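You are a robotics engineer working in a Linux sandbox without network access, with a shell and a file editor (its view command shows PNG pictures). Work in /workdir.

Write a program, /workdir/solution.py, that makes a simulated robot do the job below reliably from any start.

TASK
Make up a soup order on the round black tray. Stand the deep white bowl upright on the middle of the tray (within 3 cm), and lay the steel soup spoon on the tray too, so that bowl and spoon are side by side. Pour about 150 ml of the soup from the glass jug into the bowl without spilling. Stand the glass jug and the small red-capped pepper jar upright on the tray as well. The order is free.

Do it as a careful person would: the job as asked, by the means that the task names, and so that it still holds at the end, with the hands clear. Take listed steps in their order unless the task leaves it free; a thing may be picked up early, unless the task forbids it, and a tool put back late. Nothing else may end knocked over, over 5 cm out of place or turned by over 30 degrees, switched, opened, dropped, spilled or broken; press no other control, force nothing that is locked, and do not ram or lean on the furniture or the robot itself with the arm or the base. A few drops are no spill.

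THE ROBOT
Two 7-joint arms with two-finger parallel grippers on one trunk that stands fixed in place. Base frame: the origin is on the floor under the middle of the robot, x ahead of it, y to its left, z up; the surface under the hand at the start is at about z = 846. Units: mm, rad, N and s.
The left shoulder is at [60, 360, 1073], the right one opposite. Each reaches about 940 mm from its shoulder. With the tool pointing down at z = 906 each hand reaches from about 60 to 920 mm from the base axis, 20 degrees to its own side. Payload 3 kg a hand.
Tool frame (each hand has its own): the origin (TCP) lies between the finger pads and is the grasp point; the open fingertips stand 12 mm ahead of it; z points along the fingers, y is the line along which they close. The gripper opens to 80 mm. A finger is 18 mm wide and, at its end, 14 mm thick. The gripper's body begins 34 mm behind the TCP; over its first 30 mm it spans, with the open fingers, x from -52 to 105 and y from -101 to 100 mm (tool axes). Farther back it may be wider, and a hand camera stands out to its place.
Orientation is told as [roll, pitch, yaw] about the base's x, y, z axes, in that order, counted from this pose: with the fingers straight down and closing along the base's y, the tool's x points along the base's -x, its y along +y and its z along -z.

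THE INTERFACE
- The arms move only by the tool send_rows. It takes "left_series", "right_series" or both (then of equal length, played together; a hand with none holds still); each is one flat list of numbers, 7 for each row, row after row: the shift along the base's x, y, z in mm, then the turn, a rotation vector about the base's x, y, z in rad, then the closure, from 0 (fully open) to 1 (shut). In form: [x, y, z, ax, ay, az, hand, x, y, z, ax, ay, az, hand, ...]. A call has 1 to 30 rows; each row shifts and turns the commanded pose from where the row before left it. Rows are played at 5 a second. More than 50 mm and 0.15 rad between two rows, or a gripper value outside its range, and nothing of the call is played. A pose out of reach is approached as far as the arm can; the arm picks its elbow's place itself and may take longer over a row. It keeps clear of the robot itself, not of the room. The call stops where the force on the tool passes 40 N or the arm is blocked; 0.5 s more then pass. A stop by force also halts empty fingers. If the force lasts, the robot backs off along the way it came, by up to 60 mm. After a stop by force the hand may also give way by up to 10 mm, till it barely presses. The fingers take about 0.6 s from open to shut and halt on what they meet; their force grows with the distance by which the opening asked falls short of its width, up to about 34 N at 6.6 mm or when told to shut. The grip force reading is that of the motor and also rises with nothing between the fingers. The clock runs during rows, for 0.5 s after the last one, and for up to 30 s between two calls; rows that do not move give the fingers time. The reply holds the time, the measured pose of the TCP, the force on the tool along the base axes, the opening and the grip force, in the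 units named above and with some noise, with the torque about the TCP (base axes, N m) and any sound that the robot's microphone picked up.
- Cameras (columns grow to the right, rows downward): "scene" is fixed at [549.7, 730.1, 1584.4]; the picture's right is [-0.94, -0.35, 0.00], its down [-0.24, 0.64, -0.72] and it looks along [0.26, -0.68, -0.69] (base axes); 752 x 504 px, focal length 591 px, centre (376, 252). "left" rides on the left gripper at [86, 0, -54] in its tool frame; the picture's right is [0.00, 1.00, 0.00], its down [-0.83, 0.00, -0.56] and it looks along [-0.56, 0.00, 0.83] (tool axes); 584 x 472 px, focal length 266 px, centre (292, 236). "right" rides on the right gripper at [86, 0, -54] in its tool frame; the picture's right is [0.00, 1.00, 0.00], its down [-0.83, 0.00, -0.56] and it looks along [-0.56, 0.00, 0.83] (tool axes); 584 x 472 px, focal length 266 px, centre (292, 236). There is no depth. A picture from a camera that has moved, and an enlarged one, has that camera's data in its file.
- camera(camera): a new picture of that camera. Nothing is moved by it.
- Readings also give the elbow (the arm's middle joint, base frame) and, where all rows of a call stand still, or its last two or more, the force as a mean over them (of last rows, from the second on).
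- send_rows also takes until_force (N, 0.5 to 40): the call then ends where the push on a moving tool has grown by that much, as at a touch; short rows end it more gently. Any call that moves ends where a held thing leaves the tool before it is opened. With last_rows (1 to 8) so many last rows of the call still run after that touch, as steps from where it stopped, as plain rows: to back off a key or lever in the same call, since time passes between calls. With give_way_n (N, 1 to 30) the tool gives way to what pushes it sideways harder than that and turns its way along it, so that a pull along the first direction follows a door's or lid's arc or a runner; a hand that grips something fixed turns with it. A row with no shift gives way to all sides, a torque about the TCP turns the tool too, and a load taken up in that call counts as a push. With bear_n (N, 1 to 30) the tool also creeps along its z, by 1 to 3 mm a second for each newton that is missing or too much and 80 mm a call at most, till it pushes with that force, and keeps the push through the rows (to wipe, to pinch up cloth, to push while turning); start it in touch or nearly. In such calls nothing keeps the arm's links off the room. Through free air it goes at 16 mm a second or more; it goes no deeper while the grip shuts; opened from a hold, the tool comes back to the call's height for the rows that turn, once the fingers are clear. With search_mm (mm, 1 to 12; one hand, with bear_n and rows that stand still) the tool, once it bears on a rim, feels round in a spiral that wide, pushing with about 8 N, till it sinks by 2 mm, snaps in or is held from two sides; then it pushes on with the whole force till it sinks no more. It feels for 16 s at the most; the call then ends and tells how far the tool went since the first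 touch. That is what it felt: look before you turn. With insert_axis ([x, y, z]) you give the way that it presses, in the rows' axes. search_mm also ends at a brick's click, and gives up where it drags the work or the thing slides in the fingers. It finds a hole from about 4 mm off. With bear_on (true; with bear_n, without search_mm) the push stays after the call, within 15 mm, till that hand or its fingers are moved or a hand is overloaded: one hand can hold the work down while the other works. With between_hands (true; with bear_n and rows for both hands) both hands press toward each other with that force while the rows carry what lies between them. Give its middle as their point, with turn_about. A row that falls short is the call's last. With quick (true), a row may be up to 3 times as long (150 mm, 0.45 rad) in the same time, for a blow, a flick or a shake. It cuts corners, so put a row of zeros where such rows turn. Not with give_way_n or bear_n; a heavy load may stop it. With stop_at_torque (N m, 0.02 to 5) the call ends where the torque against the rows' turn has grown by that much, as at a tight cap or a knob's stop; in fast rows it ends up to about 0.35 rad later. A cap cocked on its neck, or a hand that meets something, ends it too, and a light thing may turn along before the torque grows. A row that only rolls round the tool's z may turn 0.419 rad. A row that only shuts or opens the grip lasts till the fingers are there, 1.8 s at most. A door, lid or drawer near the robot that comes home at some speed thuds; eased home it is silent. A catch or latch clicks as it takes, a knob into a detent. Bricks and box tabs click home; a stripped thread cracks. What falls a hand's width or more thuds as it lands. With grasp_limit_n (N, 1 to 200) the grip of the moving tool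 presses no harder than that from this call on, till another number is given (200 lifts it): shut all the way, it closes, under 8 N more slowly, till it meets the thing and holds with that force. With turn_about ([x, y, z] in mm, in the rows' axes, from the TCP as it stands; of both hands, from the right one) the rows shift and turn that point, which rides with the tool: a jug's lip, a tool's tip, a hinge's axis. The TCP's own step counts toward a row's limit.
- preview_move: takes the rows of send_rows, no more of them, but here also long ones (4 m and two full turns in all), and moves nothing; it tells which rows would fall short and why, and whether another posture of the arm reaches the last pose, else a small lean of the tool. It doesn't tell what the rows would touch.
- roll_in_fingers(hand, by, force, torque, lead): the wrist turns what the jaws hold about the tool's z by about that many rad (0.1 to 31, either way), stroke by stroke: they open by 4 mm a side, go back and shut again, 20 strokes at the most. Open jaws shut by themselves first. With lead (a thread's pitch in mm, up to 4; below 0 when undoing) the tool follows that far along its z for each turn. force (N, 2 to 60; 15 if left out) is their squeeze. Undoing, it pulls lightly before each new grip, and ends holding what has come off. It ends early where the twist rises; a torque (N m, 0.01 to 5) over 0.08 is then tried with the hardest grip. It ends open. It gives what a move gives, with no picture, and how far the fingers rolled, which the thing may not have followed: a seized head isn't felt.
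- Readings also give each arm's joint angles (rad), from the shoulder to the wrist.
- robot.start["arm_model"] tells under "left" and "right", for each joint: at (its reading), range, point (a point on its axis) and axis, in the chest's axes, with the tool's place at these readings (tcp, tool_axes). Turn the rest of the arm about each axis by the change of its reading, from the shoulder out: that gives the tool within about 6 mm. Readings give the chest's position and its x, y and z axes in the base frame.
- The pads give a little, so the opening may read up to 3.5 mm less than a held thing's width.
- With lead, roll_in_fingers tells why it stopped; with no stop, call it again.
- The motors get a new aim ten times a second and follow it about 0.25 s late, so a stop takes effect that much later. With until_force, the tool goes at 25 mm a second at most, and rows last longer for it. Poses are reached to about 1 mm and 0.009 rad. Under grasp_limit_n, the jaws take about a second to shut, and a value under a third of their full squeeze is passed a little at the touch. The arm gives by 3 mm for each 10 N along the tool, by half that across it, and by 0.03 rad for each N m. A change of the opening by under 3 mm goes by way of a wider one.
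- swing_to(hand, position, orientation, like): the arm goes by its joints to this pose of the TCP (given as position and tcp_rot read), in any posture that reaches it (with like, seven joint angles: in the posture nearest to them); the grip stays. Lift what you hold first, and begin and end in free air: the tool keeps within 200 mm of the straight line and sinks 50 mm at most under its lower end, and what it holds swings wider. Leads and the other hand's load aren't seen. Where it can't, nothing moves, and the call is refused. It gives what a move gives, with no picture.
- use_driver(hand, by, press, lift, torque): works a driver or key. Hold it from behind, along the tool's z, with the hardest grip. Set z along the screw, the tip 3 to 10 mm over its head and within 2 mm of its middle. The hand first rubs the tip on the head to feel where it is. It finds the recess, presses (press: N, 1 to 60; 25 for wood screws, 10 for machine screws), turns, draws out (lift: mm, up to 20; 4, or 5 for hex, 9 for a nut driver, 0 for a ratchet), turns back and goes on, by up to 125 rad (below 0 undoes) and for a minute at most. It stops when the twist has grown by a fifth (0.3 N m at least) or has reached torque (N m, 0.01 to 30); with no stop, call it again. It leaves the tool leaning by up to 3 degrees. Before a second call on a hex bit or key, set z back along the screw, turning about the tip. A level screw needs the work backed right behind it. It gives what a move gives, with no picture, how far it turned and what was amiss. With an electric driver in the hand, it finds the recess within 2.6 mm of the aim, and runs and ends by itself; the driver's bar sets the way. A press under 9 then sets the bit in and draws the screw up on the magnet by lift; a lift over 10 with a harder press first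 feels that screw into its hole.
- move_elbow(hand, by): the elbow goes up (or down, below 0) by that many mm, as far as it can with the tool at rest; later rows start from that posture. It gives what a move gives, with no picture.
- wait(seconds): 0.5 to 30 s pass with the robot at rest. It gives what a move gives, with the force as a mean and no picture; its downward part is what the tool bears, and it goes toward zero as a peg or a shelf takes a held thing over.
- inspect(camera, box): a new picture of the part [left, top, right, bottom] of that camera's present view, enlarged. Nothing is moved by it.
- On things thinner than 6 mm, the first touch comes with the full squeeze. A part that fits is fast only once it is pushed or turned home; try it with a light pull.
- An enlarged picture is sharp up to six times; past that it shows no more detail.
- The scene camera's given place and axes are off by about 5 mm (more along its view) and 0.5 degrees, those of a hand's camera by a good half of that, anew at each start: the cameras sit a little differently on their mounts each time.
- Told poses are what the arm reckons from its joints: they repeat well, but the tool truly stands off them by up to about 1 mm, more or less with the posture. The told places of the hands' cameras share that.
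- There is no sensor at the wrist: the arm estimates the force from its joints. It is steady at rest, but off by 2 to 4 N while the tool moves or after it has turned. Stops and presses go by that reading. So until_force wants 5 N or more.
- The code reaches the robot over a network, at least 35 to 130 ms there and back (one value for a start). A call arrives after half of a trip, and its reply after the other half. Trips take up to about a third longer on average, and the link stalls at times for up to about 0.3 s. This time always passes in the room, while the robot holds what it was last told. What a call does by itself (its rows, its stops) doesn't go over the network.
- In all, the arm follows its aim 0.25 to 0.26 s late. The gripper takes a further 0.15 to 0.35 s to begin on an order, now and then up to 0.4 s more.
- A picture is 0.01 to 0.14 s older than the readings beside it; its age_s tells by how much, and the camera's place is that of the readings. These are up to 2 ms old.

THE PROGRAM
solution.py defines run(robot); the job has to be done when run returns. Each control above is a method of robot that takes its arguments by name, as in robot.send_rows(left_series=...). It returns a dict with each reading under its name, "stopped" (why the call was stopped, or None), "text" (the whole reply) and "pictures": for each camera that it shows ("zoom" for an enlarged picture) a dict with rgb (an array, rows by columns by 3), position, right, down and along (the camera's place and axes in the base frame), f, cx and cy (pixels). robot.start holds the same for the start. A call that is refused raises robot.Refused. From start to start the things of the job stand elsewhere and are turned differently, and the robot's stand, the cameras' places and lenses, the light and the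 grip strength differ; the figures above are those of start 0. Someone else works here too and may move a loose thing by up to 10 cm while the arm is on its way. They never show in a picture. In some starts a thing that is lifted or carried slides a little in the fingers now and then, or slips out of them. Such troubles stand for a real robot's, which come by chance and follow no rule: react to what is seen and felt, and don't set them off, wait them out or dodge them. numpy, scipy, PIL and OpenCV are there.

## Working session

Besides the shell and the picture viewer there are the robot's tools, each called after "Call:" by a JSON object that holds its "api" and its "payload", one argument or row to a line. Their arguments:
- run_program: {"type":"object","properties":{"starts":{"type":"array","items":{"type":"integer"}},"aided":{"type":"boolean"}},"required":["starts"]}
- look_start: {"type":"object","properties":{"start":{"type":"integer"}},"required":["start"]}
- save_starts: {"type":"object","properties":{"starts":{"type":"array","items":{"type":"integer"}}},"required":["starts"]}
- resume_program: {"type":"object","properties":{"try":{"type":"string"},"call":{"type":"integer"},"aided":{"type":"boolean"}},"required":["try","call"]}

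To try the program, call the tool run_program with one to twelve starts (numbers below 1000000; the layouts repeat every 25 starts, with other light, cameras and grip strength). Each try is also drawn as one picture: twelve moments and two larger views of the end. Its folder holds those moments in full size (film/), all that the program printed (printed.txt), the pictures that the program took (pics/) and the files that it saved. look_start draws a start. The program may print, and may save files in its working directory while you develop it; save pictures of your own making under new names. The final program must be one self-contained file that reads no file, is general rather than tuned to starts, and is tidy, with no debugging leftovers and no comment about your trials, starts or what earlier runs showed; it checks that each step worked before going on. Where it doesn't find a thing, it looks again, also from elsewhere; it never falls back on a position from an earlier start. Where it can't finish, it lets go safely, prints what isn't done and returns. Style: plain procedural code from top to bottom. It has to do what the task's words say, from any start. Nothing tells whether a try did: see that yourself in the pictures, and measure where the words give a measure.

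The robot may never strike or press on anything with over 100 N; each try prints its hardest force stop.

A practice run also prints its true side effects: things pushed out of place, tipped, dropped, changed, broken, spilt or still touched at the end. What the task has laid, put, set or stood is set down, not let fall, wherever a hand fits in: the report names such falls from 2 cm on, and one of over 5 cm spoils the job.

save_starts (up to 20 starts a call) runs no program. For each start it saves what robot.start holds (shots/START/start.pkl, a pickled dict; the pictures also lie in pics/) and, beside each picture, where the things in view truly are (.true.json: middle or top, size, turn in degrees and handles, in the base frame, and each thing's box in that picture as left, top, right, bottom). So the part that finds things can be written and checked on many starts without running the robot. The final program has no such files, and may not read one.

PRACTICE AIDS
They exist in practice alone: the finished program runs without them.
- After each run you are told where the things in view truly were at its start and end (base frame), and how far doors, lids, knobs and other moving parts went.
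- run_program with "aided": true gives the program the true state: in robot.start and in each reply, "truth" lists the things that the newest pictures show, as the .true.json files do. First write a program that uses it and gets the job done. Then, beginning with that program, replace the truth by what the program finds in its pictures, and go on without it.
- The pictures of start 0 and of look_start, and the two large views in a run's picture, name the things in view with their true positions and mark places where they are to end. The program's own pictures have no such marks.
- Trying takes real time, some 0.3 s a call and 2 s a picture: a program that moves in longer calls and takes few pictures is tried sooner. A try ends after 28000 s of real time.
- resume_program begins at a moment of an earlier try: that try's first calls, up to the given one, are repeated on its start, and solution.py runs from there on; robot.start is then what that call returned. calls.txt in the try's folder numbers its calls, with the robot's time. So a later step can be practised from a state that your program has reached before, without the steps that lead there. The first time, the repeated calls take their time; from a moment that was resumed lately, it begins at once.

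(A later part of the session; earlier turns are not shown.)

Call:
{"api": "run_program", "payload": {
  "starts": [25,28,29,30,33,34,35,37,38,39,40,41],
  "aided": true
}}

```text
start 25: the program ran to its end; ended at 16 s after 19 calls; force stops 0; side effects: none; picture: runs/010_start25/film.png
truly, at the start (base frame, mm): deep bowl middle [855.0, 104.0, 883.0], turned -90.0 degrees; round serving tray middle [670.0, -155.0, 859.0], turned -90.0 degrees; soup spoon middle [633.0, 184.0, 858.0], turned 40.0 degrees; small glass jug middle [608.0, 338.0, 924.0], turned -112.0 degrees; spice jar middle [977.0, 251.0, 917.0], turned -20.0 degrees; oblong plate middle [971.0, -150.0, 1053.0], turned -89.0 degrees; oblong plate middle [973.0, -147.0, 1042.0], turned -89.0 degrees; sandwich press switch middle [699.0, 390.0, 878.0], turned to -7.0 degrees (shut -7.0, open 7.0); oblong plate middle [973.0, -150.0, 1032.0], turned -89.0 degrees; oblong plate middle [973.0, -147.0, 1021.0], turned -91.0 degrees; oblong plate middle [970.0, -149.0, 1010.0], turned -91.0 degrees; oblong plate middle [974.0, -147.0, 1000.0], turned -91.0 degrees; oblong plate middle [973.0, -148.0, 989.0], turned -91.0 degrees; oblong plate middle [973.0, -148.0, 979.0], turned -91.0 degrees; oblong plate middle [973.0, -149.0, 968.0], turned -90.0 degrees; oblong plate middle [973.0, -148.0, 958.0], turned -90.0 degrees
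truly, at the end (base frame, mm): deep bowl middle [855.0, 104.0, 883.0], turned -90.0 degrees; round serving tray middle [670.0, -155.0, 859.0], turned -90.0 degrees; soup spoon middle [633.0, 184.0, 858.0], turned 40.0 degrees; small glass jug middle [608.0, 338.0, 924.0], turned -112.0 degrees; spice jar middle [977.0, 251.0, 917.0], turned -20.0 degrees; sandwich press switch middle [699.0, 390.0, 878.0], turned to -7.0 degrees (shut -7.0, open 7.0); sandwich press plate middle [813.0, 500.0, 943.0], turned to -0.0 degrees (shut 0.0, open 100.0); sandwich press middle [836.0, 500.0, 884.0], turned -90.0 degrees; dishwasher power button middle [519.0, -746.0, 818.0], slid to -0.0 (shut 0.0, open 4.0)
truly, parts that move: sandwich press switch turns from -7 (shut) to 7 (open) degrees: -7 at the start, -7 to -7 on the way, -7 at the end; sandwich press plate turns from 0 (shut) to 100 (open) degrees: -0 at the start, -0 to -0 on the way, -0 at the end; dishwasher power button slides from 0 (shut) to 4 (open) mm: -0 at the start, -0 to -0 on the way, -0 at the end

start 28: the program ran to its end; ended at 19 s after 19 calls; force stops 0; side effects: none; picture: runs/010_start28/film.png
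truly, at the start (base frame, mm): deep bowl middle [855.0, 54.0, 883.0], turned -90.0 degrees; round serving tray middle [670.0, -205.0, 859.0], turned -90.0 degrees; soup spoon middle [621.0, 67.0, 858.0], turned 176.0 degrees; small glass jug middle [589.0, 301.0, 924.0], turned -87.0 degrees; spice jar middle [820.0, 224.0, 917.0], turned 79.0 degrees; sandwich press switch middle [699.0, 340.0, 878.0], turned to -7.0 degrees (shut -7.0, open 7.0); side plate middle [971.0, 351.0, 1388.0], turned -90.0 degrees; side plate middle [969.0, 349.0, 1397.0], turned -90.0 degrees; sandwich press plate middle [813.0, 450.0, 943.0], turned to -0.0 degrees (shut 0.0, open 100.0); side plate middle [970.0, 349.0, 1406.0], turned -90.0 degrees; side plate middle [969.0, 350.0, 1415.0], turned -91.0 degrees; side plate middle [970.0, 351.0, 1424.0], turned -90.0 degrees
truly, at the end (base frame, mm): deep bowl middle [855.0, 54.0, 883.0], turned -90.0 degrees; round serving tray middle [670.0, -205.0, 859.0], turned -90.0 degrees; soup spoon middle [621.0, 67.0, 858.0], turned 176.0 degrees; small glass jug middle [589.0, 301.0, 924.0], turned -87.0 degrees; spice jar middle [820.0, 224.0, 917.0], turned 79.0 degrees; sandwich press switch middle [699.0, 340.0, 878.0], turned to -7.0 degrees (shut -7.0, open 7.0); sandwich press plate middle [813.0, 450.0, 943.0], turned to -0.0 degrees (shut 0.0, open 100.0); sandwich press middle [836.0, 450.0, 884.0], turned -90.0 degrees
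truly, parts that move: sandwich press switch turns from -7 (shut) to 7 (open) degrees: -7 at the start, -7 to -7 on the way, -7 at the end; sandwich press plate turns from 0 (shut) to 100 (open) degrees: -0 at the start, -0 to -0 on the way, -0 at the end

start 29: the program ran to its end; ended at 15 s after 19 calls; force stops 0; side effects: none; picture: runs/010_start29/film.png
truly, at the start (base frame, mm): deep bowl middle [855.0, 4.0, 883.0], turned -90.0 degrees; round serving tray middle [670.0, -255.0, 859.0], turned -90.0 degrees; soup spoon middle [647.0, 16.0, 858.0], turned 27.0 degrees; small glass jug middle [592.0, 158.0, 924.0], turned 100.0 degrees; spice jar middle [827.0, 185.0, 917.0], turned 42.0 degrees; sandwich press switch middle [699.0, 290.0, 878.0], turned to -7.0 degrees (shut -7.0, open 7.0)
truly, at the end (base frame, mm): deep bowl middle [855.0, 4.0, 883.0], turned -90.0 degrees; round serving tray middle [670.0, -255.0, 859.0], turned -90.0 degrees; soup spoon middle [647.0, 16.0, 858.0], turned 27.0 degrees; small glass jug middle [592.0, 158.0, 924.0], turned 100.0 degrees; spice jar middle [827.0, 185.0, 917.0], turned 42.0 degrees; sandwich press switch middle [699.0, 290.0, 878.0], turned to -7.0 degrees (shut -7.0, open 7.0); sandwich press plate middle [813.0, 400.0, 943.0], turned to -0.0 degrees (shut 0.0, open 100.0); oblong plate middle [971.0, -250.0, 1053.0], turned -89.0 degrees; oblong plate middle [973.0, -247.0, 1042.0], turned -89.0 degrees; fridge counter cutlery drawer middle [689.0, -208.0, 728.0], slid to 0.0 (shut 0.0, open 344.0)
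truly, parts that move: sandwich press switch turns from -7 (shut) to 7 (open) degrees: -7 at the start, -7 to -7 on the way, -7 at the end; sandwich press plate turns from 0 (shut) to 100 (open) degrees: -0 at the start, -0 to -0 on the way, -0 at the end; fridge counter cutlery drawer slides from 0 (shut) to 344 (open) mm: 0 at the start, 0 to 0 on the way, 0 at the end

start 30: the program ran to its end; ended at 18 s after 19 calls; force stops 0; side effects: none; picture: runs/010_start30/film.png
truly, at the start (base frame, mm): deep bowl middle [938.0, 70.0, 883.0], turned 166.0 degrees; round serving tray middle [670.0, -255.0, 859.0], turned -90.0 degrees; soup spoon middle [698.0, 21.0, 858.0], turned 9.0 degrees; small glass jug middle [614.0, 284.0, 924.0], turned -77.0 degrees; spice jar middle [752.0, 173.0, 917.0], turned -131.0 degrees; sandwich press switch middle [699.0, 290.0, 878.0], turned to -7.0 degrees (shut -7.0, open 7.0); oblong plate middle [971.0, -250.0, 1053.0], turned -89.0 degrees; oblong plate middle [973.0, -247.0, 1042.0], turned -89.0 degrees; sandwich press plate middle [813.0, 400.0, 943.0], turned to -0.0 degrees (shut 0.0, open 100.0); oblong plate middle [973.0, -250.0, 1032.0], turned -89.0 degrees; oblong plate middle [973.0, -247.0, 1021.0], turned -91.0 degrees; oblong plate middle [970.0, -249.0, 1010.0], turned -91.0 degrees; side plate middle [971.0, 301.0, 1388.0], turned -90.0 degrees; side plate middle [969.0, 299.0, 1397.0], turned -90.0 degrees; oblong plate middle [974.0, -247.0, 1000.0], turned -91.0 degrees; side plate middle [970.0, 299.0, 1406.0], turned -90.0 degrees
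truly, at the end (base frame, mm): deep bowl middle [938.0, 70.0, 883.0], turned 166.0 degrees; round serving tray middle [670.0, -255.0, 859.0], turned -90.0 degrees; soup spoon middle [698.0, 21.0, 858.0], turned 9.0 degrees; small glass jug middle [614.0, 284.0, 924.0], turned -77.0 degrees; spice jar middle [752.0, 173.0, 917.0], turned -131.0 degrees; sandwich press switch middle [699.0, 290.0, 878.0], turned to -7.0 degrees (shut -7.0, open 7.0); sandwich press plate middle [813.0, 400.0, 943.0], turned to -0.0 degrees (shut 0.0, open 100.0); sandwich press middle [836.0, 400.0, 884.0], turned -90.0 degrees; side plate middle [971.0, 301.0, 1388.0], turned -90.0 degrees
truly, parts that move: sandwich press switch turns from -7 (shut) to 7 (open) degrees: -7 at the start, -7 to -7 on the way, -7 at the end; sandwich press plate turns from 0 (shut) to 100 (open) degrees: -0 at the start, -0 to -0 on the way, -0 at the end

start 33: the program ran to its end; ended at 21 s after 19 calls; force stops 0; side effects: none; picture: runs/010_start33/film.png
truly, at the start (base frame, mm): deep bowl middle [922.0, 52.0, 883.0], turned -2.0 degrees; round serving tray middle [670.0, -255.0, 859.0], turned -90.0 degrees; soup spoon middle [687.0, 128.0, 858.0], turned -110.0 degrees; small glass jug middle [594.0, 327.0, 924.0], turned 107.0 degrees; spice jar middle [571.0, 118.0, 917.0], turned 82.0 degrees; sandwich press switch middle [699.0, 290.0, 878.0], turned to -7.0 degrees (shut -7.0, open 7.0); sandwich press plate middle [813.0, 400.0, 943.0], turned to -0.0 degrees (shut 0.0, open 100.0)
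truly, at the end (base frame, mm): deep bowl middle [922.0, 52.0, 883.0], turned -2.0 degrees; round serving tray middle [670.0, -255.0, 859.0], turned -90.0 degrees; soup spoon middle [687.0, 128.0, 858.0], turned -110.0 degrees; small glass jug middle [594.0, 327.0, 924.0], turned 107.0 degrees; spice jar middle [571.0, 118.0, 917.0], turned 82.0 degrees; sandwich press switch middle [699.0, 290.0, 878.0], turned to -7.0 degrees (shut -7.0, open 7.0); sandwich press plate middle [813.0, 400.0, 943.0], turned to -0.0 degrees (shut 0.0, open 100.0); sandwich press middle [836.0, 400.0, 884.0], turned -90.0 degrees
truly, parts that move: sandwich press switch turns from -7 (shut) to 7 (open) degrees: -7 at the start, -7 to -7 on the way, -7 at the end; sandwich press plate turns from 0 (shut) to 100 (open) degrees: -0 at the start, -0 to -0 on the way, -0 at the end; toaster browning dial turns from 0 (shut) to 250 (open) degrees: 100 at the start, 100 to 100 on the way, 100 at the end

start 34: the program ran to its end; ended at 19 s after 19 calls; force stops 0; side effects: none; picture: runs/010_start34/film.png
truly, at the start (base frame, mm): deep bowl middle [855.0, 4.0, 883.0], turned -90.0 degrees; round serving tray middle [670.0, -255.0, 859.0], turned -90.0 degrees; soup spoon middle [597.0, 131.0, 858.0], turned -92.0 degrees; small glass jug middle [584.0, 392.0, 924.0], turned 106.0 degrees; spice jar middle [845.0, 181.0, 917.0], turned 42.0 degrees; oblong plate middle [971.0, -250.0, 1053.0], turned -89.0 degrees; oblong plate middle [973.0, -247.0, 1042.0], turned -89.0 degrees; oblong plate middle [973.0, -250.0, 1032.0], turned -89.0 degrees; oblong plate middle [973.0, -247.0, 1021.0], turned -91.0 degrees; oblong plate middle [970.0, -249.0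, 1010.0], turned -91.0 degrees; oblong plate middle [974.0, -247.0, 1000.0], turned -91.0 degrees; oblong plate middle [973.0, -248.0, 989.0], turned -91.0 degrees; oblong plate middle [973.0, -248.0, 979.0], turned -91.0 degrees; oblong plate middle [973.0, -249.0, 968.0], turned -90.0 degrees; oblong plate middle [973.0, -248.0, 958.0], turned -90.0 degrees; oblong plate middle [973.0, -247.0, 947.0], turned -90.0 degrees
truly, at the end (base frame, mm): deep bowl middle [855.0, 4.0, 883.0], turned -90.0 degrees; round serving tray middle [670.0, -255.0, 859.0], turned -90.0 degrees; soup spoon middle [597.0, 131.0, 858.0], turned -92.0 degrees; small glass jug middle [584.0, 392.0, 924.0], turned 106.0 degrees; spice jar middle [845.0, 181.0, 917.0], turned 42.0 degrees; sandwich press switch middle [699.0, 290.0, 878.0], turned to -7.0 degrees (shut -7.0, open 7.0); sandwich press plate middle [813.0, 400.0, 943.0], turned to -0.0 degrees (shut 0.0, open 100.0); sandwich press middle [836.0, 400.0, 884.0], turned -90.0 degrees
truly, parts that move: sandwich press switch turns from -7 (shut) to 7 (open) degrees: -7 at the start, -7 to -7 on the way, -7 at the end; sandwich press plate turns from 0 (shut) to 100 (open) degrees: -0 at the start, -0 to -0 on the way, -0 at the end; toaster browning dial turns from 0 (shut) to 250 (open) degrees: 100 at the start, 100 to 100 on the way, 100 at the end; toaster cancel button slides from 0 (shut) to 2 (open) mm: -0 at the start, -0 to -0 on the way, -0 at the end

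start 35: the program ran to its end; ended at 16 s after 19 calls; force stops 0; side effects: none; picture: runs/010_start35/film.png
truly, at the start (base frame, mm): deep bowl middle [862.0, 165.0, 883.0], turned -64.0 degrees; round serving tray middle [670.0, -205.0, 859.0], turned -90.0 degrees; soup spoon middle [650.0, 85.0, 858.0], turned -90.0 degrees; small glass jug middle [630.0, 239.0, 924.0], turned -90.0 degrees; spice jar middle [620.0, 340.0, 918.0], turned 97.0 degrees; sandwich press switch middle [699.0, 340.0, 878.0], turned to -7.0 degrees (shut -7.0, open 7.0); sandwich press plate middle [813.0, 450.0, 943.0], turned to -0.0 degrees (shut 0.0, open 100.0)
truly, at the end (base frame, mm): deep bowl middle [862.0, 165.0, 883.0], turned -64.0 degrees; round serving tray middle [670.0, -205.0, 859.0], turned -90.0 degrees; soup spoon middle [650.0, 85.0, 858.0], turned -90.0 degrees; small glass jug middle [630.0, 239.0, 924.0], turned -90.0 degrees; spice jar middle [620.0, 340.0, 918.0], turned 97.0 degrees; sandwich press plate middle [813.0, 450.0, 943.0], turned to -0.0 degrees (shut 0.0, open 100.0); sandwich press middle [836.0, 450.0, 884.0], turned -90.0 degrees; oblong plate middle [971.0, -200.0, 1053.0], turned -89.0 degrees; oblong plate middle [973.0, -197.0, 1042.0], turned -89.0 degrees; oblong plate middle [973.0, -197.0, 1021.0], turned -91.0 degrees; oblong plate middle [973.0, -200.0, 1032.0], turned -89.0 degrees; oblong plate middle [970.0, -199.0, 1010.0], turned -91.0 degrees
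truly, parts that move: sandwich press switch turns from -7 (shut) to 7 (open) degrees: -7 at the start, -7 to -7 on the way, -7 at the end; sandwich press plate turns from 0 (shut) to 100 (open) degrees: -0 at the start, -0 to -0 on the way, -0 at the end

start 37: the program ran to its end; ended at 21 s after 19 calls; force stops 0; side effects: none; picture: runs/010_start37/film.png
truly, at the start (base frame, mm): deep bowl middle [855.0, 4.0, 883.0], turned -90.0 degrees; round serving tray middle [670.0, -255.0, 859.0], turned -90.0 degrees; soup spoon middle [665.0, 60.0, 858.0], turned 35.0 degrees; small glass jug middle [601.0, 334.0, 924.0], turned -90.0 degrees; spice jar middle [573.0, 220.0, 917.0], turned -172.0 degrees; side plate middle [971.0, 301.0, 1388.0], turned -90.0 degrees; side plate middle [969.0, 299.0, 1397.0], turned -90.0 degrees; sandwich press plate middle [813.0, 400.0, 943.0], turned to -0.0 degrees (shut 0.0, open 100.0); side plate middle [970.0, 299.0, 1406.0], turned -90.0 degrees; side plate middle [969.0, 300.0, 1415.0], turned -91.0 degrees; side plate middle [970.0, 301.0, 1424.0], turned -90.0 degrees; side plate middle [969.0, 299.0, 1433.0], turned -90.0 degrees; side plate middle [969.0, 300.0, 1442.0], turned -90.0 degrees; sandwich press middle [836.0, 400.0, 884.0], turned -90.0 degrees
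truly, at the end (base frame, mm): deep bowl middle [855.0, 4.0, 883.0], turned -90.0 degrees; round serving tray middle [670.0, -255.0, 859.0], turned -90.0 degrees; soup spoon middle [665.0, 60.0, 858.0], turned 35.0 degrees; small glass jug middle [601.0, 334.0, 924.0], turned -90.0 degrees; spice jar middle [573.0, 220.0, 917.0], turned -172.0 degrees; sandwich press switch middle [699.0, 290.0, 878.0], turned to -7.0 degrees (shut -7.0, open 7.0); sandwich press plate middle [813.0, 400.0, 943.0], turned to -0.0 degrees (shut 0.0, open 100.0); sandwich press middle [836.0, 400.0, 884.0], turned -90.0 degrees; side plate middle [971.0, 301.0, 1388.0], turned -90.0 degrees
truly, parts that move: sandwich press plate turns from 0 (shut) to 100 (open) degrees: -0 at the start, -0 to -0 on the way, -0 at the end; sandwich press switch turns from -7 (shut) to 7 (open) degrees: -7 at the start, -7 to -7 on the way, -7 at the end; toaster browning dial turns from 0 (shut) to 250 (open) degrees: 100 at the start, 100 to 100 on the way, 100 at the end

start 38: the program ran to its end; ended at 15 s after 19 calls; force stops 0; side effects: none; picture: runs/010_start38/film.png
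truly, at the start (base frame, mm): deep bowl middle [855.0, 104.0, 883.0], turned -90.0 degrees; round serving tray middle [670.0, -155.0, 859.0], turned -90.0 degrees; soup spoon middle [623.0, 127.0, 858.0], turned -150.0 degrees; small glass jug middle [598.0, 320.0, 924.0], turned 67.0 degrees; spice jar middle [939.0, 272.0, 917.0], turned 113.0 degrees; sandwich press switch middle [699.0, 390.0, 878.0], turned to -7.0 degrees (shut -7.0, open 7.0); oblong plate middle [971.0, -150.0, 1053.0], turned -89.0 degrees; oblong plate middle [973.0, -147.0, 1042.0], turned -89.0 degrees; sandwich press plate middle [813.0, 500.0, 943.0], turned to -0.0 degrees (shut 0.0, open 100.0); oblong plate middle [973.0, -150.0, 1032.0], turned -89.0 degrees; oblong plate middle [973.0, -147.0, 1021.0], turned -91.0 degrees; oblong plate middle [970.0, -149.0, 1010.0], turned -91.0 degrees; oblong plate middle [974.0, -147.0, 1000.0], turned -91.0 degrees; oblong plate middle [973.0, -148.0, 989.0], turned -91.0 degrees; oblong plate middle [973.0, -148.0, 979.0], turned -91.0 degrees; oblong plate middle [973.0, -149.0, 968.0], turned -90.0 degrees
truly, at the end (base frame, mm): deep bowl middle [855.0, 104.0, 883.0], turned -90.0 degrees; round serving tray middle [670.0, -155.0, 859.0], turned -90.0 degrees; soup spoon middle [623.0, 127.0, 858.0], turned -150.0 degrees; small glass jug middle [598.0, 320.0, 924.0], turned 67.0 degrees; spice jar middle [939.0, 272.0, 917.0], turned 113.0 degrees; sandwich press switch middle [699.0, 390.0, 878.0], turned to -7.0 degrees (shut -7.0, open 7.0); sandwich press plate middle [813.0, 500.0, 943.0], turned to -0.0 degrees (shut 0.0, open 100.0); sandwich press middle [836.0, 500.0, 884.0], turned -90.0 degrees; dishwasher power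 button middle [519.0, -746.0, 818.0], slid to -0.0 (shut 0.0, open 4.0)
truly, parts that move: sandwich press switch turns from -7 (shut) to 7 (open) degrees: -7 at the start, -7 to -7 on the way, -7 at the end; sandwich press plate turns from 0 (shut) to 100 (open) degrees: -0 at the start, -0 to -0 on the way, -0 at the end; dishwasher power button slides from 0 (shut) to 4 (open) mm: -0 at the start, -0 to -0 on the way, -0 at the end

start 39: the program ran to its end; ended at 19 s after 19 calls; force stops 0; side effects: none; picture: runs/010_start39/film.png
truly, at the start (base frame, mm): deep bowl middle [855.0, 54.0, 883.0], turned -90.0 degrees; round serving tray middle [670.0, -205.0, 859.0], turned -90.0 degrees; soup spoon middle [629.0, 104.0, 858.0], turned -42.0 degrees; small glass jug middle [593.0, 439.0, 924.0], turned -156.0 degrees; spice jar middle [912.0, 235.0, 917.0], turned -68.0 degrees; oblong plate middle [971.0, -200.0, 1053.0], turned -89.0 degrees; oblong plate middle [973.0, -197.0, 1042.0], turned -89.0 degrees; oblong plate middle [973.0, -200.0, 1032.0], turned -89.0 degrees; oblong plate middle [973.0, -197.0, 1021.0], turned -91.0 degrees; oblong plate middle [970.0, -199.0, 1010.0], turned -91.0 degrees; oblong plate middle [974.0, -197.0, 1000.0], turned -91.0 degrees; oblong plate middle [973.0, -198.0, 989.0], turned -91.0 degrees; oblong plate middle [973.0, -198.0, 979.0], turned -91.0 degrees; oblong plate middle [973.0, -199.0, 968.0], turned -90.0 degrees; oblong plate middle [973.0, -198.0, 958.0], turned -90.0 degrees; oblong plate middle [973.0, -197.0, 947.0], turned -90.0 degrees
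truly, at the end (base frame, mm): deep bowl middle [855.0, 54.0, 883.0], turned -90.0 degrees; round serving tray middle [670.0, -205.0, 859.0], turned -90.0 degrees; soup spoon middle [629.0, 104.0, 858.0], turned -42.0 degrees; small glass jug middle [593.0, 439.0, 924.0], turned -156.0 degrees; spice jar middle [912.0, 235.0, 917.0], turned -68.0 degrees; sandwich press switch middle [699.0, 340.0, 878.0], turned to -7.0 degrees (shut -7.0, open 7.0); sandwich press plate middle [813.0, 450.0, 943.0], turned to -0.0 degrees (shut 0.0, open 100.0); sandwich press middle [836.0, 450.0, 884.0], turned -90.0 degrees; side plate middle [971.0, 351.0, 1388.0], turned -90.0 degrees; side plate middle [969.0, 349.0, 1397.0], turned -90.0 degrees
truly, parts that move: sandwich press switch turns from -7 (shut) to 7 (open) degrees: -7 at the start, -7 to -7 on the way, -7 at the end; sandwich press plate turns from 0 (shut) to 100 (open) degrees: -0 at the start, -0 to -0 on the way, -0 at the end; toaster browning dial turns from 0 (shut) to 250 (open) degrees: 100 at the start, 100 to 100 on the way, 100 at the end; toaster cancel button slides from 0 (shut) to 2 (open) mm: -0 at the start, -0 to -0 on the way, -0 at the end

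start 40: the program ran to its end; ended at 14 s after 19 calls; force stops 0; side effects: none; picture: runs/010_start40/film.png
truly, at the start (base frame, mm): deep bowl middle [962.0, 109.0, 883.0], turned -88.0 degrees; round serving tray middle [670.0, -205.0, 859.0], turned -90.0 degrees; soup spoon middle [736.0, 89.0, 858.0], turned -137.0 degrees; small glass jug middle [598.0, 273.0, 924.0], turned 104.0 degrees; spice jar middle [746.0, 217.0, 917.0], turned 99.0 degrees; sandwich press switch middle [699.0, 340.0, 878.0], turned to -7.0 degrees (shut -7.0, open 7.0); sandwich press plate middle [813.0, 450.0, 943.0], turned to -0.0 degrees (shut 0.0, open 100.0)
truly, at the end (base frame, mm): deep bowl middle [962.0, 109.0, 883.0], turned -88.0 degrees; round serving tray middle [670.0, -205.0, 859.0], turned -90.0 degrees; soup spoon middle [736.0, 89.0, 858.0], turned -137.0 degrees; small glass jug middle [598.0, 273.0, 924.0], turned 104.0 degrees; spice jar middle [746.0, 217.0, 917.0], turned 99.0 degrees; sandwich press switch middle [699.0, 340.0, 878.0], turned to -7.0 degrees (shut -7.0, open 7.0); sandwich press plate middle [813.0, 450.0, 943.0], turned to -0.0 degrees (shut 0.0, open 100.0); sandwich press middle [836.0, 450.0, 884.0], turned -90.0 degrees
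truly, parts that move: sandwich press switch turns from -7 (shut) to 7 (open) degrees: -7 at the start, -7 to -7 on the way, -7 at the end; sandwich press plate turns from 0 (shut) to 100 (open) degrees: -0 at the start, -0 to -0 on the way, -0 at the end

start 41: the program ran to its end; ended at 18 s after 19 calls; force stops 0; side effects: none; picture: runs/010_start41/film.png
truly, at the start (base frame, mm): deep bowl middle [855.0, 4.0, 883.0], turned -90.0 degrees; round serving tray middle [670.0, -255.0, 859.0], turned -90.0 degrees; soup spoon middle [594.0, 99.0, 858.0], turned -91.0 degrees; small glass jug middle [598.0, 273.0, 924.0], turned -13.0 degrees; spice jar middle [809.0, 180.0, 917.0], turned -126.0 degrees; oblong plate middle [971.0, -250.0, 1053.0], turned -89.0 degrees; sandwich press switch middle [699.0, 290.0, 878.0], turned to -7.0 degrees (shut -7.0, open 7.0); oblong plate middle [973.0, -247.0, 1042.0], turned -89.0 degrees; oblong plate middle [973.0, -250.0, 1032.0], turned -89.0 degrees; oblong plate middle [973.0, -247.0, 1021.0], turned -91.0 degrees; oblong plate middle [970.0, -249.0, 1010.0], turned -91.0 degrees; oblong plate middle [974.0, -247.0, 1000.0], turned -91.0 degrees; oblong plate middle [973.0, -248.0, 989.0], turned -91.0 degrees; oblong plate middle [973.0, -248.0, 979.0], turned -91.0 degrees; oblong plate middle [973.0, -249.0, 968.0], turned -90.0 degrees; oblong plate middle [973.0, -248.0, 958.0], turned -90.0 degrees
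truly, at the end (base frame, mm): deep bowl middle [855.0, 4.0, 883.0], turned -90.0 degrees; round serving tray middle [670.0, -255.0, 859.0], turned -90.0 degrees; soup spoon middle [594.0, 99.0, 858.0], turned -91.0 degrees; small glass jug middle [598.0, 273.0, 924.0], turned -13.0 degrees; spice jar middle [809.0, 180.0, 917.0], turned -126.0 degrees; sandwich press switch middle [699.0, 290.0, 878.0], turned to -7.0 degrees (shut -7.0, open 7.0); sandwich press plate middle [813.0, 400.0, 943.0], turned to -0.0 degrees (shut 0.0, open 100.0); sandwich press middle [836.0, 400.0, 884.0], turned -90.0 degrees
truly, parts that move: sandwich press switch turns from -7 (shut) to 7 (open) degrees: -7 at the start, -7 to -7 on the way, -7 at the end; sandwich press plate turns from 0 (shut) to 100 (open) degrees: -0 at the start, -0 to -0 on the way, -0 at the end
```

Call:
{"api": "run_program", "payload": {
  "starts": [32,36,42,43,44,45,46,47,48,49],
  "aided": true
}}

```text
start 32: the program ran to its end; ended at 18 s after 19 calls; force stops 0; side effects: none; picture: runs/011_start32/film.png
truly, at the start (base frame, mm): deep bowl middle [855.0, 4.0, 883.0], turned -90.0 degrees; round serving tray middle [670.0, -255.0, 859.0], turned -90.0 degrees; soup spoon middle [623.0, 55.0, 858.0], turned 70.0 degrees; small glass jug middle [631.0, 234.0, 924.0], turned -63.0 degrees; spice jar middle [779.0, 150.0, 917.0], turned 176.0 degrees; sandwich press switch middle [699.0, 290.0, 878.0], turned to -7.0 degrees (shut -7.0, open 7.0); sandwich press plate middle [813.0, 400.0, 943.0], turned to -0.0 degrees (shut 0.0, open 100.0); sandwich press middle [836.0, 400.0, 884.0], turned -90.0 degrees
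truly, at the end (base frame, mm): deep bowl middle [855.0, 4.0, 883.0], turned -90.0 degrees; round serving tray middle [670.0, -255.0, 859.0], turned -90.0 degrees; soup spoon middle [623.0, 55.0, 858.0], turned 70.0 degrees; small glass jug middle [631.0, 234.0, 924.0], turned -63.0 degrees; spice jar middle [779.0, 150.0, 917.0], turned 176.0 degrees; sandwich press switch middle [699.0, 290.0, 878.0], turned to -7.0 degrees (shut -7.0, open 7.0); sandwich press plate middle [813.0, 400.0, 943.0], turned to -0.0 degrees (shut 0.0, open 100.0); sandwich press middle [836.0, 400.0, 884.0], turned -90.0 degrees; wall power strip switch middle [1061.0, -13.0, 1183.0], turned to 12.0 degrees (shut -12.0, open 12.0)
truly, parts that move: sandwich press switch turns from -7 (shut) to 7 (open) degrees: -7 at the start, -7 to -7 on the way, -7 at the end; sandwich press plate turns from 0 (shut) to 100 (open) degrees: -0 at the start, -0 to -0 on the way, -0 at the end; wall power strip switch turns from -12 (shut) to 12 (open) degrees: 12 at the start, 12 to 12 on the way, 12 at the end

start 36: the program ran to its end; ended at 16 s after 19 calls; force stops 0; side effects: none; picture: runs/011_start36/film.png
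truly, at the start (base frame, mm): deep bowl middle [855.0, 4.0, 883.0], turned -90.0 degrees; round serving tray middle [670.0, -255.0, 859.0], turned -90.0 degrees; soup spoon middle [650.0, 35.0, 858.0], turned -90.0 degrees; small glass jug middle [581.0, 234.0, 924.0], turned -84.0 degrees; spice jar middle [938.0, 169.0, 917.0], turned -139.0 degrees; sandwich press switch middle [699.0, 290.0, 878.0], turned to -7.0 degrees (shut -7.0, open 7.0); sandwich press plate middle [813.0, 400.0, 943.0], turned to -0.0 degrees (shut 0.0, open 100.0); sandwich press middle [836.0, 400.0, 884.0], turned -90.0 degrees
truly, at the end (base frame, mm): deep bowl middle [855.0, 4.0, 883.0], turned -90.0 degrees; round serving tray middle [670.0, -255.0, 859.0], turned -90.0 degrees; soup spoon middle [650.0, 35.0, 858.0], turned -90.0 degrees; small glass jug middle [581.0, 234.0, 924.0], turned -84.0 degrees; spice jar middle [938.0, 169.0, 917.0], turned -139.0 degrees; sandwich press switch middle [699.0, 290.0, 878.0], turned to -7.0 degrees (shut -7.0, open 7.0); sandwich press plate middle [813.0, 400.0, 943.0], turned to -0.0 degrees (shut 0.0, open 100.0); sandwich press middle [836.0, 400.0, 884.0], turned -90.0 degrees
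truly, parts that move: sandwich press switch turns from -7 (shut) to 7 (open) degrees: -7 at the start, -7 to -7 on the way, -7 at the end; sandwich press plate turns from 0 (shut) to 100 (open) degrees: -0 at the start, -0 to -0 on the way, -0 at the end; wall power strip switch turns from -12 (shut) to 12 (open) degrees: 12 at the start, 12 to 12 on the way, 12 at the end

start 42: the program ran to its end; ended at 19 s after 19 calls; force stops 0; side effects: none; picture: runs/011_start42/film.png
truly, at the start (base frame, mm): deep bowl middle [905.0, 4.0, 883.0], turned -90.0 degrees; round serving tray middle [720.0, -255.0, 859.0], turned -90.0 degrees; soup spoon middle [690.0, 119.0, 858.0], turned -151.0 degrees; small glass jug middle [651.0, 270.0, 924.0], turned 71.0 degrees; spice jar middle [919.0, 148.0, 917.0], turned 69.0 degrees; sandwich press switch middle [749.0, 290.0, 878.0], turned to -7.0 degrees (shut -7.0, open 7.0)
truly, at the end (base frame, mm): deep bowl middle [905.0, 4.0, 883.0], turned -90.0 degrees; round serving tray middle [720.0, -255.0, 859.0], turned -90.0 degrees; soup spoon middle [690.0, 119.0, 858.0], turned -151.0 degrees; small glass jug middle [651.0, 270.0, 924.0], turned 71.0 degrees; spice jar middle [919.0, 148.0, 917.0], turned 69.0 degrees; sandwich press switch middle [749.0, 290.0, 878.0], turned to -7.0 degrees (shut -7.0, open 7.0); sandwich press plate middle [863.0, 400.0, 943.0], turned to -0.0 degrees (shut 0.0, open 100.0); sandwich press middle [886.0, 400.0, 884.0], turned -90.0 degrees
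truly, parts that move: sandwich press switch turns from -7 (shut) to 7 (open) degrees: -7 at the start, -7 to -7 on the way, -7 at the end; sandwich press plate turns from 0 (shut) to 100 (open) degrees: -0 at the start, -0 to -0 on the way, -0 at the end

start 43: the program ran to its end; ended at 18 s after 19 calls; force stops 0; side effects: none; picture: runs/011_start43/film.png
truly, at the start (base frame, mm): deep bowl middle [855.0, 204.0, 883.0], turned -90.0 degrees; round serving tray middle [670.0, -55.0, 859.0], turned -90.0 degrees; soup spoon middle [598.0, 264.0, 858.0], turned -45.0 degrees; small glass jug middle [613.0, 427.0, 924.0], turned -98.0 degrees; spice jar middle [942.0, 366.0, 917.0], turned 88.0 degrees; oblong plate middle [971.0, -50.0, 1053.0], turned -89.0 degrees; oblong plate middle [973.0, -47.0, 1042.0], turned -89.0 degrees; oblong plate middle [973.0, -50.0, 1032.0], turned -89.0 degrees; oblong plate middle [973.0, -47.0, 1021.0], turned -91.0 degrees; oblong plate middle [970.0, -49.0, 1010.0], turned -91.0 degrees; oblong plate middle [974.0, -47.0, 1000.0], turned -91.0 degrees; oblong plate middle [973.0, -48.0, 989.0], turned -91.0 degrees; oblong plate middle [973.0, -48.0, 979.0], turned -91.0 degrees; oblong plate middle [973.0, -49.0, 968.0], turned -90.0 degrees; oblong plate middle [973.0, -48.0, 958.0], turned -90.0 degrees; oblong plate middle [973.0, -47.0, 947.0], turned -90.0 degrees
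truly, at the end (base frame, mm): deep bowl middle [855.0, 204.0, 883.0], turned -90.0 degrees; round serving tray middle [670.0, -55.0, 859.0], turned -90.0 degrees; soup spoon middle [598.0, 264.0, 858.0], turned -45.0 degrees; small glass jug middle [613.0, 427.0, 924.0], turned -98.0 degrees; spice jar middle [942.0, 366.0, 917.0], turned 88.0 degrees; sandwich press switch middle [699.0, 490.0, 878.0], turned to -7.0 degrees (shut -7.0, open 7.0); sandwich press plate middle [813.0, 600.0, 943.0], turned to -0.0 degrees (shut 0.0, open 100.0); dishwasher power button middle [519.0, -646.0, 818.0], slid to -0.0 (shut 0.0, open 4.0); sandwich press middle [836.0, 600.0, 884.0], turned -90.0 degrees; dishwasher start button middle [519.0, -686.0, 818.0], slid to -0.0 (shut 0.0, open 4.0); dishwasher drain button middle [519.0, -726.0, 818.0], slid to -0.0 (shut 0.0, open 4.0)
truly, parts that move: dishwasher power button slides from 0 (shut) to 4 (open) mm: -0 at the start, -0 to -0 on the way, -0 at the end; dishwasher start button slides from 0 (shut) to 4 (open) mm: -0 at the start, -0 to -0 on the way, -0 at the end; sandwich press plate turns from 0 (shut) to 100 (open) degrees: -0 at the start, -0 to -0 on the way, -0 at the end; sandwich press switch turns from -7 (shut) to 7 (open) degrees: -7 at the start, -7 to -7 on the way, -7 at the end; dishwasher drain button slides from 0 (shut) to 4 (open) mm: -0 at the start, -0 to -0 on the way, -0 at the end

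start 44: the program ran to its end; ended at 19 s after 19 calls; force stops 0; side effects: none; picture: runs/011_start44/film.png
truly, at the start (base frame, mm): deep bowl middle [909.0, 93.0, 883.0], turned -86.0 degrees; round serving tray middle [720.0, -205.0, 859.0], turned -90.0 degrees; soup spoon middle [669.0, 107.0, 858.0], turned -15.0 degrees; small glass jug middle [683.0, 322.0, 924.0], turned 99.0 degrees; spice jar middle [915.0, 243.0, 917.0], turned -97.0 degrees; sandwich press switch middle [749.0, 340.0, 878.0], turned to -7.0 degrees (shut -7.0, open 7.0); oblong plate middle [1021.0, -200.0, 1053.0], turned -89.0 degrees; oblong plate middle [1023.0, -197.0, 1042.0], turned -89.0 degrees; oblong plate middle [1023.0, -200.0, 1032.0], turned -89.0 degrees; oblong plate middle [1023.0, -197.0, 1021.0], turned -91.0 degrees; oblong plate middle [1020.0, -199.0, 1010.0], turned -91.0 degrees; sandwich press plate middle [863.0, 450.0, 943.0], turned to -0.0 degrees (shut 0.0, open 100.0)
truly, at the end (base frame, mm): deep bowl middle [909.0, 93.0, 883.0], turned -86.0 degrees; round serving tray middle [720.0, -205.0, 859.0], turned -90.0 degrees; soup spoon middle [669.0, 107.0, 858.0], turned -15.0 degrees; small glass jug middle [683.0, 322.0, 924.0], turned 99.0 degrees; spice jar middle [915.0, 243.0, 917.0], turned -97.0 degrees; sandwich press switch middle [749.0, 340.0, 878.0], turned to -7.0 degrees (shut -7.0, open 7.0); sandwich press plate middle [863.0, 450.0, 943.0], turned to -0.0 degrees (shut 0.0, open 100.0); sandwich press middle [886.0, 450.0, 884.0], turned -90.0 degrees; side plate middle [1021.0, 351.0, 1388.0], turned -90.0 degrees; side plate middle [1019.0, 349.0, 1397.0], turned -90.0 degrees; side plate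 middle [1020.0, 349.0, 1406.0], turned -90.0 degrees
truly, parts that move: sandwich press switch turns from -7 (shut) to 7 (open) degrees: -7 at the start, -7 to -7 on the way, -7 at the end; sandwich press plate turns from 0 (shut) to 100 (open) degrees: -0 at the start, -0 to -0 on the way, -0 at the end

start 45: the program ran to its end; ended at 16 s after 19 calls; force stops 0; side effects: none; picture: runs/011_start45/film.png
truly, at the start (base frame, mm): deep bowl middle [855.0, 4.0, 883.0], turned -90.0 degrees; round serving tray middle [670.0, -255.0, 859.0], turned -90.0 degrees; soup spoon middle [650.0, 35.0, 858.0], turned -90.0 degrees; small glass jug middle [630.0, 189.0, 924.0], turned -90.0 degrees; spice jar middle [812.0, 191.0, 917.0], turned 61.0 degrees; sandwich press switch middle [699.0, 290.0, 878.0], turned to -7.0 degrees (shut -7.0, open 7.0); sandwich press plate middle [813.0, 400.0, 943.0], turned to -0.0 degrees (shut 0.0, open 100.0)
truly, at the end (base frame, mm): deep bowl middle [855.0, 4.0, 883.0], turned -90.0 degrees; round serving tray middle [670.0, -255.0, 859.0], turned -90.0 degrees; soup spoon middle [650.0, 35.0, 858.0], turned -90.0 degrees; small glass jug middle [630.0, 189.0, 924.0], turned -90.0 degrees; spice jar middle [812.0, 191.0, 917.0], turned 61.0 degrees; sandwich press plate middle [813.0, 400.0, 943.0], turned to -0.0 degrees (shut 0.0, open 100.0); sandwich press middle [836.0, 400.0, 884.0], turned -90.0 degrees; oblong plate middle [971.0, -250.0, 1053.0], turned -89.0 degrees; oblong plate middle [973.0, -247.0, 1042.0], turned -89.0 degrees; oblong plate middle [973.0, -247.0, 1021.0], turned -91.0 degrees; oblong plate middle [973.0, -250.0, 1032.0], turned -89.0 degrees; oblong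 plate middle [970.0, -249.0, 1010.0], turned -91.0 degrees
truly, parts that move: sandwich press switch turns from -7 (shut) to 7 (open) degrees: -7 at the start, -7 to -7 on the way, -7 at the end; sandwich press plate turns from 0 (shut) to 100 (open) degrees: -0 at the start, -0 to -0 on the way, -0 at the end

start 46: the program ran to its end; ended at 23 s after 20 calls; force stops 0; side effects: none; picture: runs/011_start46/film.png
truly, at the start (base frame, mm): deep bowl middle [805.0, -246.0, 883.0], turned -90.0 degrees; round serving tray middle [620.0, -505.0, 859.0], turned -90.0 degrees; soup spoon middle [584.0, -228.0, 858.0], turned 172.0 degrees; small glass jug middle [547.0, -48.0, 924.0], turned -108.0 degrees; spice jar middle [956.0, -162.0, 917.0], turned 130.0 degrees; sandwich press switch middle [649.0, 40.0, 878.0], turned to -7.0 degrees (shut -7.0, open 7.0); sandwich press plate middle [763.0, 150.0, 943.0], turned to -0.0 degrees (shut 0.0, open 100.0)
truly, at the end (base frame, mm): deep bowl middle [805.0, -246.0, 883.0], turned -90.0 degrees; round serving tray middle [620.0, -505.0, 859.0], turned -90.0 degrees; soup spoon middle [584.0, -228.0, 858.0], turned 172.0 degrees; small glass jug middle [547.0, -48.0, 924.0], turned -108.0 degrees; spice jar middle [956.0, -162.0, 917.0], turned 130.0 degrees; sandwich press switch middle [649.0, 40.0, 878.0], turned to -7.0 degrees (shut -7.0, open 7.0); toaster middle [762.0, 550.0, 945.0], turned -90.0 degrees; sandwich press plate middle [763.0, 150.0, 943.0], turned to -0.0 degrees (shut 0.0, open 100.0); sandwich press middle [786.0, 150.0, 884.0], turned -90.0 degrees
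truly, parts that move: sandwich press switch turns from -7 (shut) to 7 (open) degrees: -7 at the start, -7 to -7 on the way, -7 at the end; sandwich press plate turns from 0 (shut) to 100 (open) degrees: -0 at the start, -0 to -0 on the way, -0 at the end

start 47: the program ran to its end; ended at 21 s after 20 calls; force stops 0; side effects: none; picture: runs/011_start47/film.png
truly, at the start (base frame, mm): deep bowl middle [806.0, -141.0, 883.0], turned -1.0 degrees; round serving tray middle [620.0, -505.0, 859.0], turned -90.0 degrees; soup spoon middle [589.0, -153.0, 858.0], turned 3.0 degrees; small glass jug middle [535.0, 33.0, 924.0], turned 97.0 degrees; spice jar middle [951.0, -147.0, 917.0], turned -88.0 degrees; sandwich press switch middle [649.0, 40.0, 878.0], turned to -7.0 degrees (shut -7.0, open 7.0); sandwich press plate middle [763.0, 150.0, 943.0], turned to -0.0 degrees (shut 0.0, open 100.0); sandwich press middle [786.0, 150.0, 884.0], turned -90.0 degrees
truly, at the end (base frame, mm): deep bowl middle [806.0, -141.0, 883.0], turned -1.0 degrees; round serving tray middle [620.0, -505.0, 859.0], turned -90.0 degrees; soup spoon middle [589.0, -153.0, 858.0], turned 3.0 degrees; small glass jug middle [535.0, 33.0, 924.0], turned 97.0 degrees; spice jar middle [951.0, -147.0, 917.0], turned -88.0 degrees; sandwich press switch middle [649.0, 40.0, 878.0], turned to -7.0 degrees (shut -7.0, open 7.0); sandwich press plate middle [763.0, 150.0, 943.0], turned to -0.0 degrees (shut 0.0, open 100.0); toaster lever middle [745.0, 550.0, 973.0], slid to -0.0 (shut 0.0, open 76.0); sandwich press middle [786.0, 150.0, 884.0], turned -90.0 degrees; toaster middle [762.0, 550.0, 945.0], turned -90.0 degrees
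truly, parts that move: sandwich press switch turns from -7 (shut) to 7 (open) degrees: -7 at the start, -7 to -7 on the way, -7 at the end; sandwich press plate turns from 0 (shut) to 100 (open) degrees: -0 at the start, -0 to -0 on the way, -0 at the end; wall power strip switch turns from -12 (shut) to 12 (open) degrees: 12 at the start, 12 to 12 on the way, 12 at the end; toaster lever slides from 0 (shut) to 76 (open) mm: -0 at the start, -0 to -0 on the way, -0 at the end

start 48: the program ran to its end; ended at 17 s after 19 calls; force stops 0; side effects: none; picture: runs/011_start48/film.png
truly, at the start (base frame, mm): deep bowl middle [855.0, -46.0, 883.0], turned -90.0 degrees; round serving tray middle [670.0, -305.0, 859.0], turned -90.0 degrees; soup spoon middle [608.0, 26.0, 858.0], turned -58.0 degrees; small glass jug middle [611.0, 214.0, 924.0], turned -64.0 degrees; spice jar middle [924.0, 104.0, 917.0], turned 62.0 degrees; sandwich press switch middle [699.0, 240.0, 878.0], turned to -7.0 degrees (shut -7.0, open 7.0)
truly, at the end (base frame, mm): deep bowl middle [855.0, -46.0, 883.0], turned -90.0 degrees; round serving tray middle [670.0, -305.0, 859.0], turned -90.0 degrees; soup spoon middle [608.0, 26.0, 858.0], turned -58.0 degrees; small glass jug middle [611.0, 214.0, 924.0], turned -64.0 degrees; spice jar middle [924.0, 104.0, 917.0], turned 62.0 degrees; sandwich press switch middle [699.0, 240.0, 878.0], turned to -7.0 degrees (shut -7.0, open 7.0); sandwich press plate middle [813.0, 350.0, 943.0], turned to -0.0 degrees (shut 0.0, open 100.0); sandwich press middle [836.0, 350.0, 884.0], turned -90.0 degrees
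truly, parts that move: sandwich press switch turns from -7 (shut) to 7 (open) degrees: -7 at the start, -7 to -7 on the way, -7 at the end; toaster browning dial turns from 0 (shut) to 250 (open) degrees: 100 at the start, 100 to 100 on the way, 100 at the end; sandwich press plate turns from 0 (shut) to 100 (open) degrees: -0 at the start, -0 to -0 on the way, -0 at the end

start 49: the program ran to its end; ended at 16 s after 19 calls; force stops 0; side effects: none; picture: runs/011_start49/film.png
truly, at the start (base frame, mm): deep bowl middle [855.0, 4.0, 883.0], turned -90.0 degrees; round serving tray middle [670.0, -255.0, 859.0], turned -90.0 degrees; soup spoon middle [628.0, 52.0, 858.0], turned -178.0 degrees; small glass jug middle [582.0, 303.0, 924.0], turned -94.0 degrees; spice jar middle [579.0, 192.0, 917.0], turned 118.0 degrees; sandwich press switch middle [699.0, 290.0, 878.0], turned to -7.0 degrees (shut -7.0, open 7.0); oblong plate middle [972.0, -249.0, 1053.0], turned -89.0 degrees; oblong plate middle [973.0, -247.0, 1042.0], turned -89.0 degrees; oblong plate middle [973.0, -250.0, 1032.0], turned -89.0 degrees; sandwich press plate middle [813.0, 400.0, 943.0], turned to -0.0 degrees (shut 0.0, open 100.0); oblong plate middle [973.0, -247.0, 1021.0], turned -91.0 degrees; oblong plate middle [970.0, -248.0, 1010.0], turned -91.0 degrees; oblong plate middle [974.0, -247.0, 1000.0], turned -91.0 degrees; oblong plate middle [973.0, -248.0, 989.0], turned -91.0 degrees; oblong plate middle [973.0, -248.0, 979.0], turned -91.0 degrees; oblong plate middle [973.0, -249.0, 968.0], turned -90.0 degrees
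truly, at the end (base frame, mm): deep bowl middle [855.0, 4.0, 883.0], turned -90.0 degrees; round serving tray middle [670.0, -255.0, 859.0], turned -90.0 degrees; soup spoon middle [628.0, 52.0, 858.0], turned -178.0 degrees; small glass jug middle [582.0, 303.0, 924.0], turned -94.0 degrees; spice jar middle [579.0, 192.0, 917.0], turned 118.0 degrees; sandwich press switch middle [699.0, 290.0, 878.0], turned to -7.0 degrees (shut -7.0, open 7.0); sandwich press plate middle [813.0, 400.0, 943.0], turned to -0.0 degrees (shut 0.0, open 100.0); sandwich press middle [836.0, 400.0, 884.0], turned -90.0 degrees
truly, parts that move: sandwich press switch turns from -7 (shut) to 7 (open) degrees: -7 at the start, -7 to -7 on the way, -7 at the end; sandwich press plate turns from 0 (shut) to 100 (open) degrees: -0 at the start, -0 to -0 on the way, -0 at the end; toaster lever slides from 0 (shut) to 76 (open) mm: -0 at the start, -0 to -0 on the way, -0 at the end; toaster browning dial turns from 0 (shut) to 250 (open) degrees: 100 at the start, 100 to 100 on the way, 100 at the end
```

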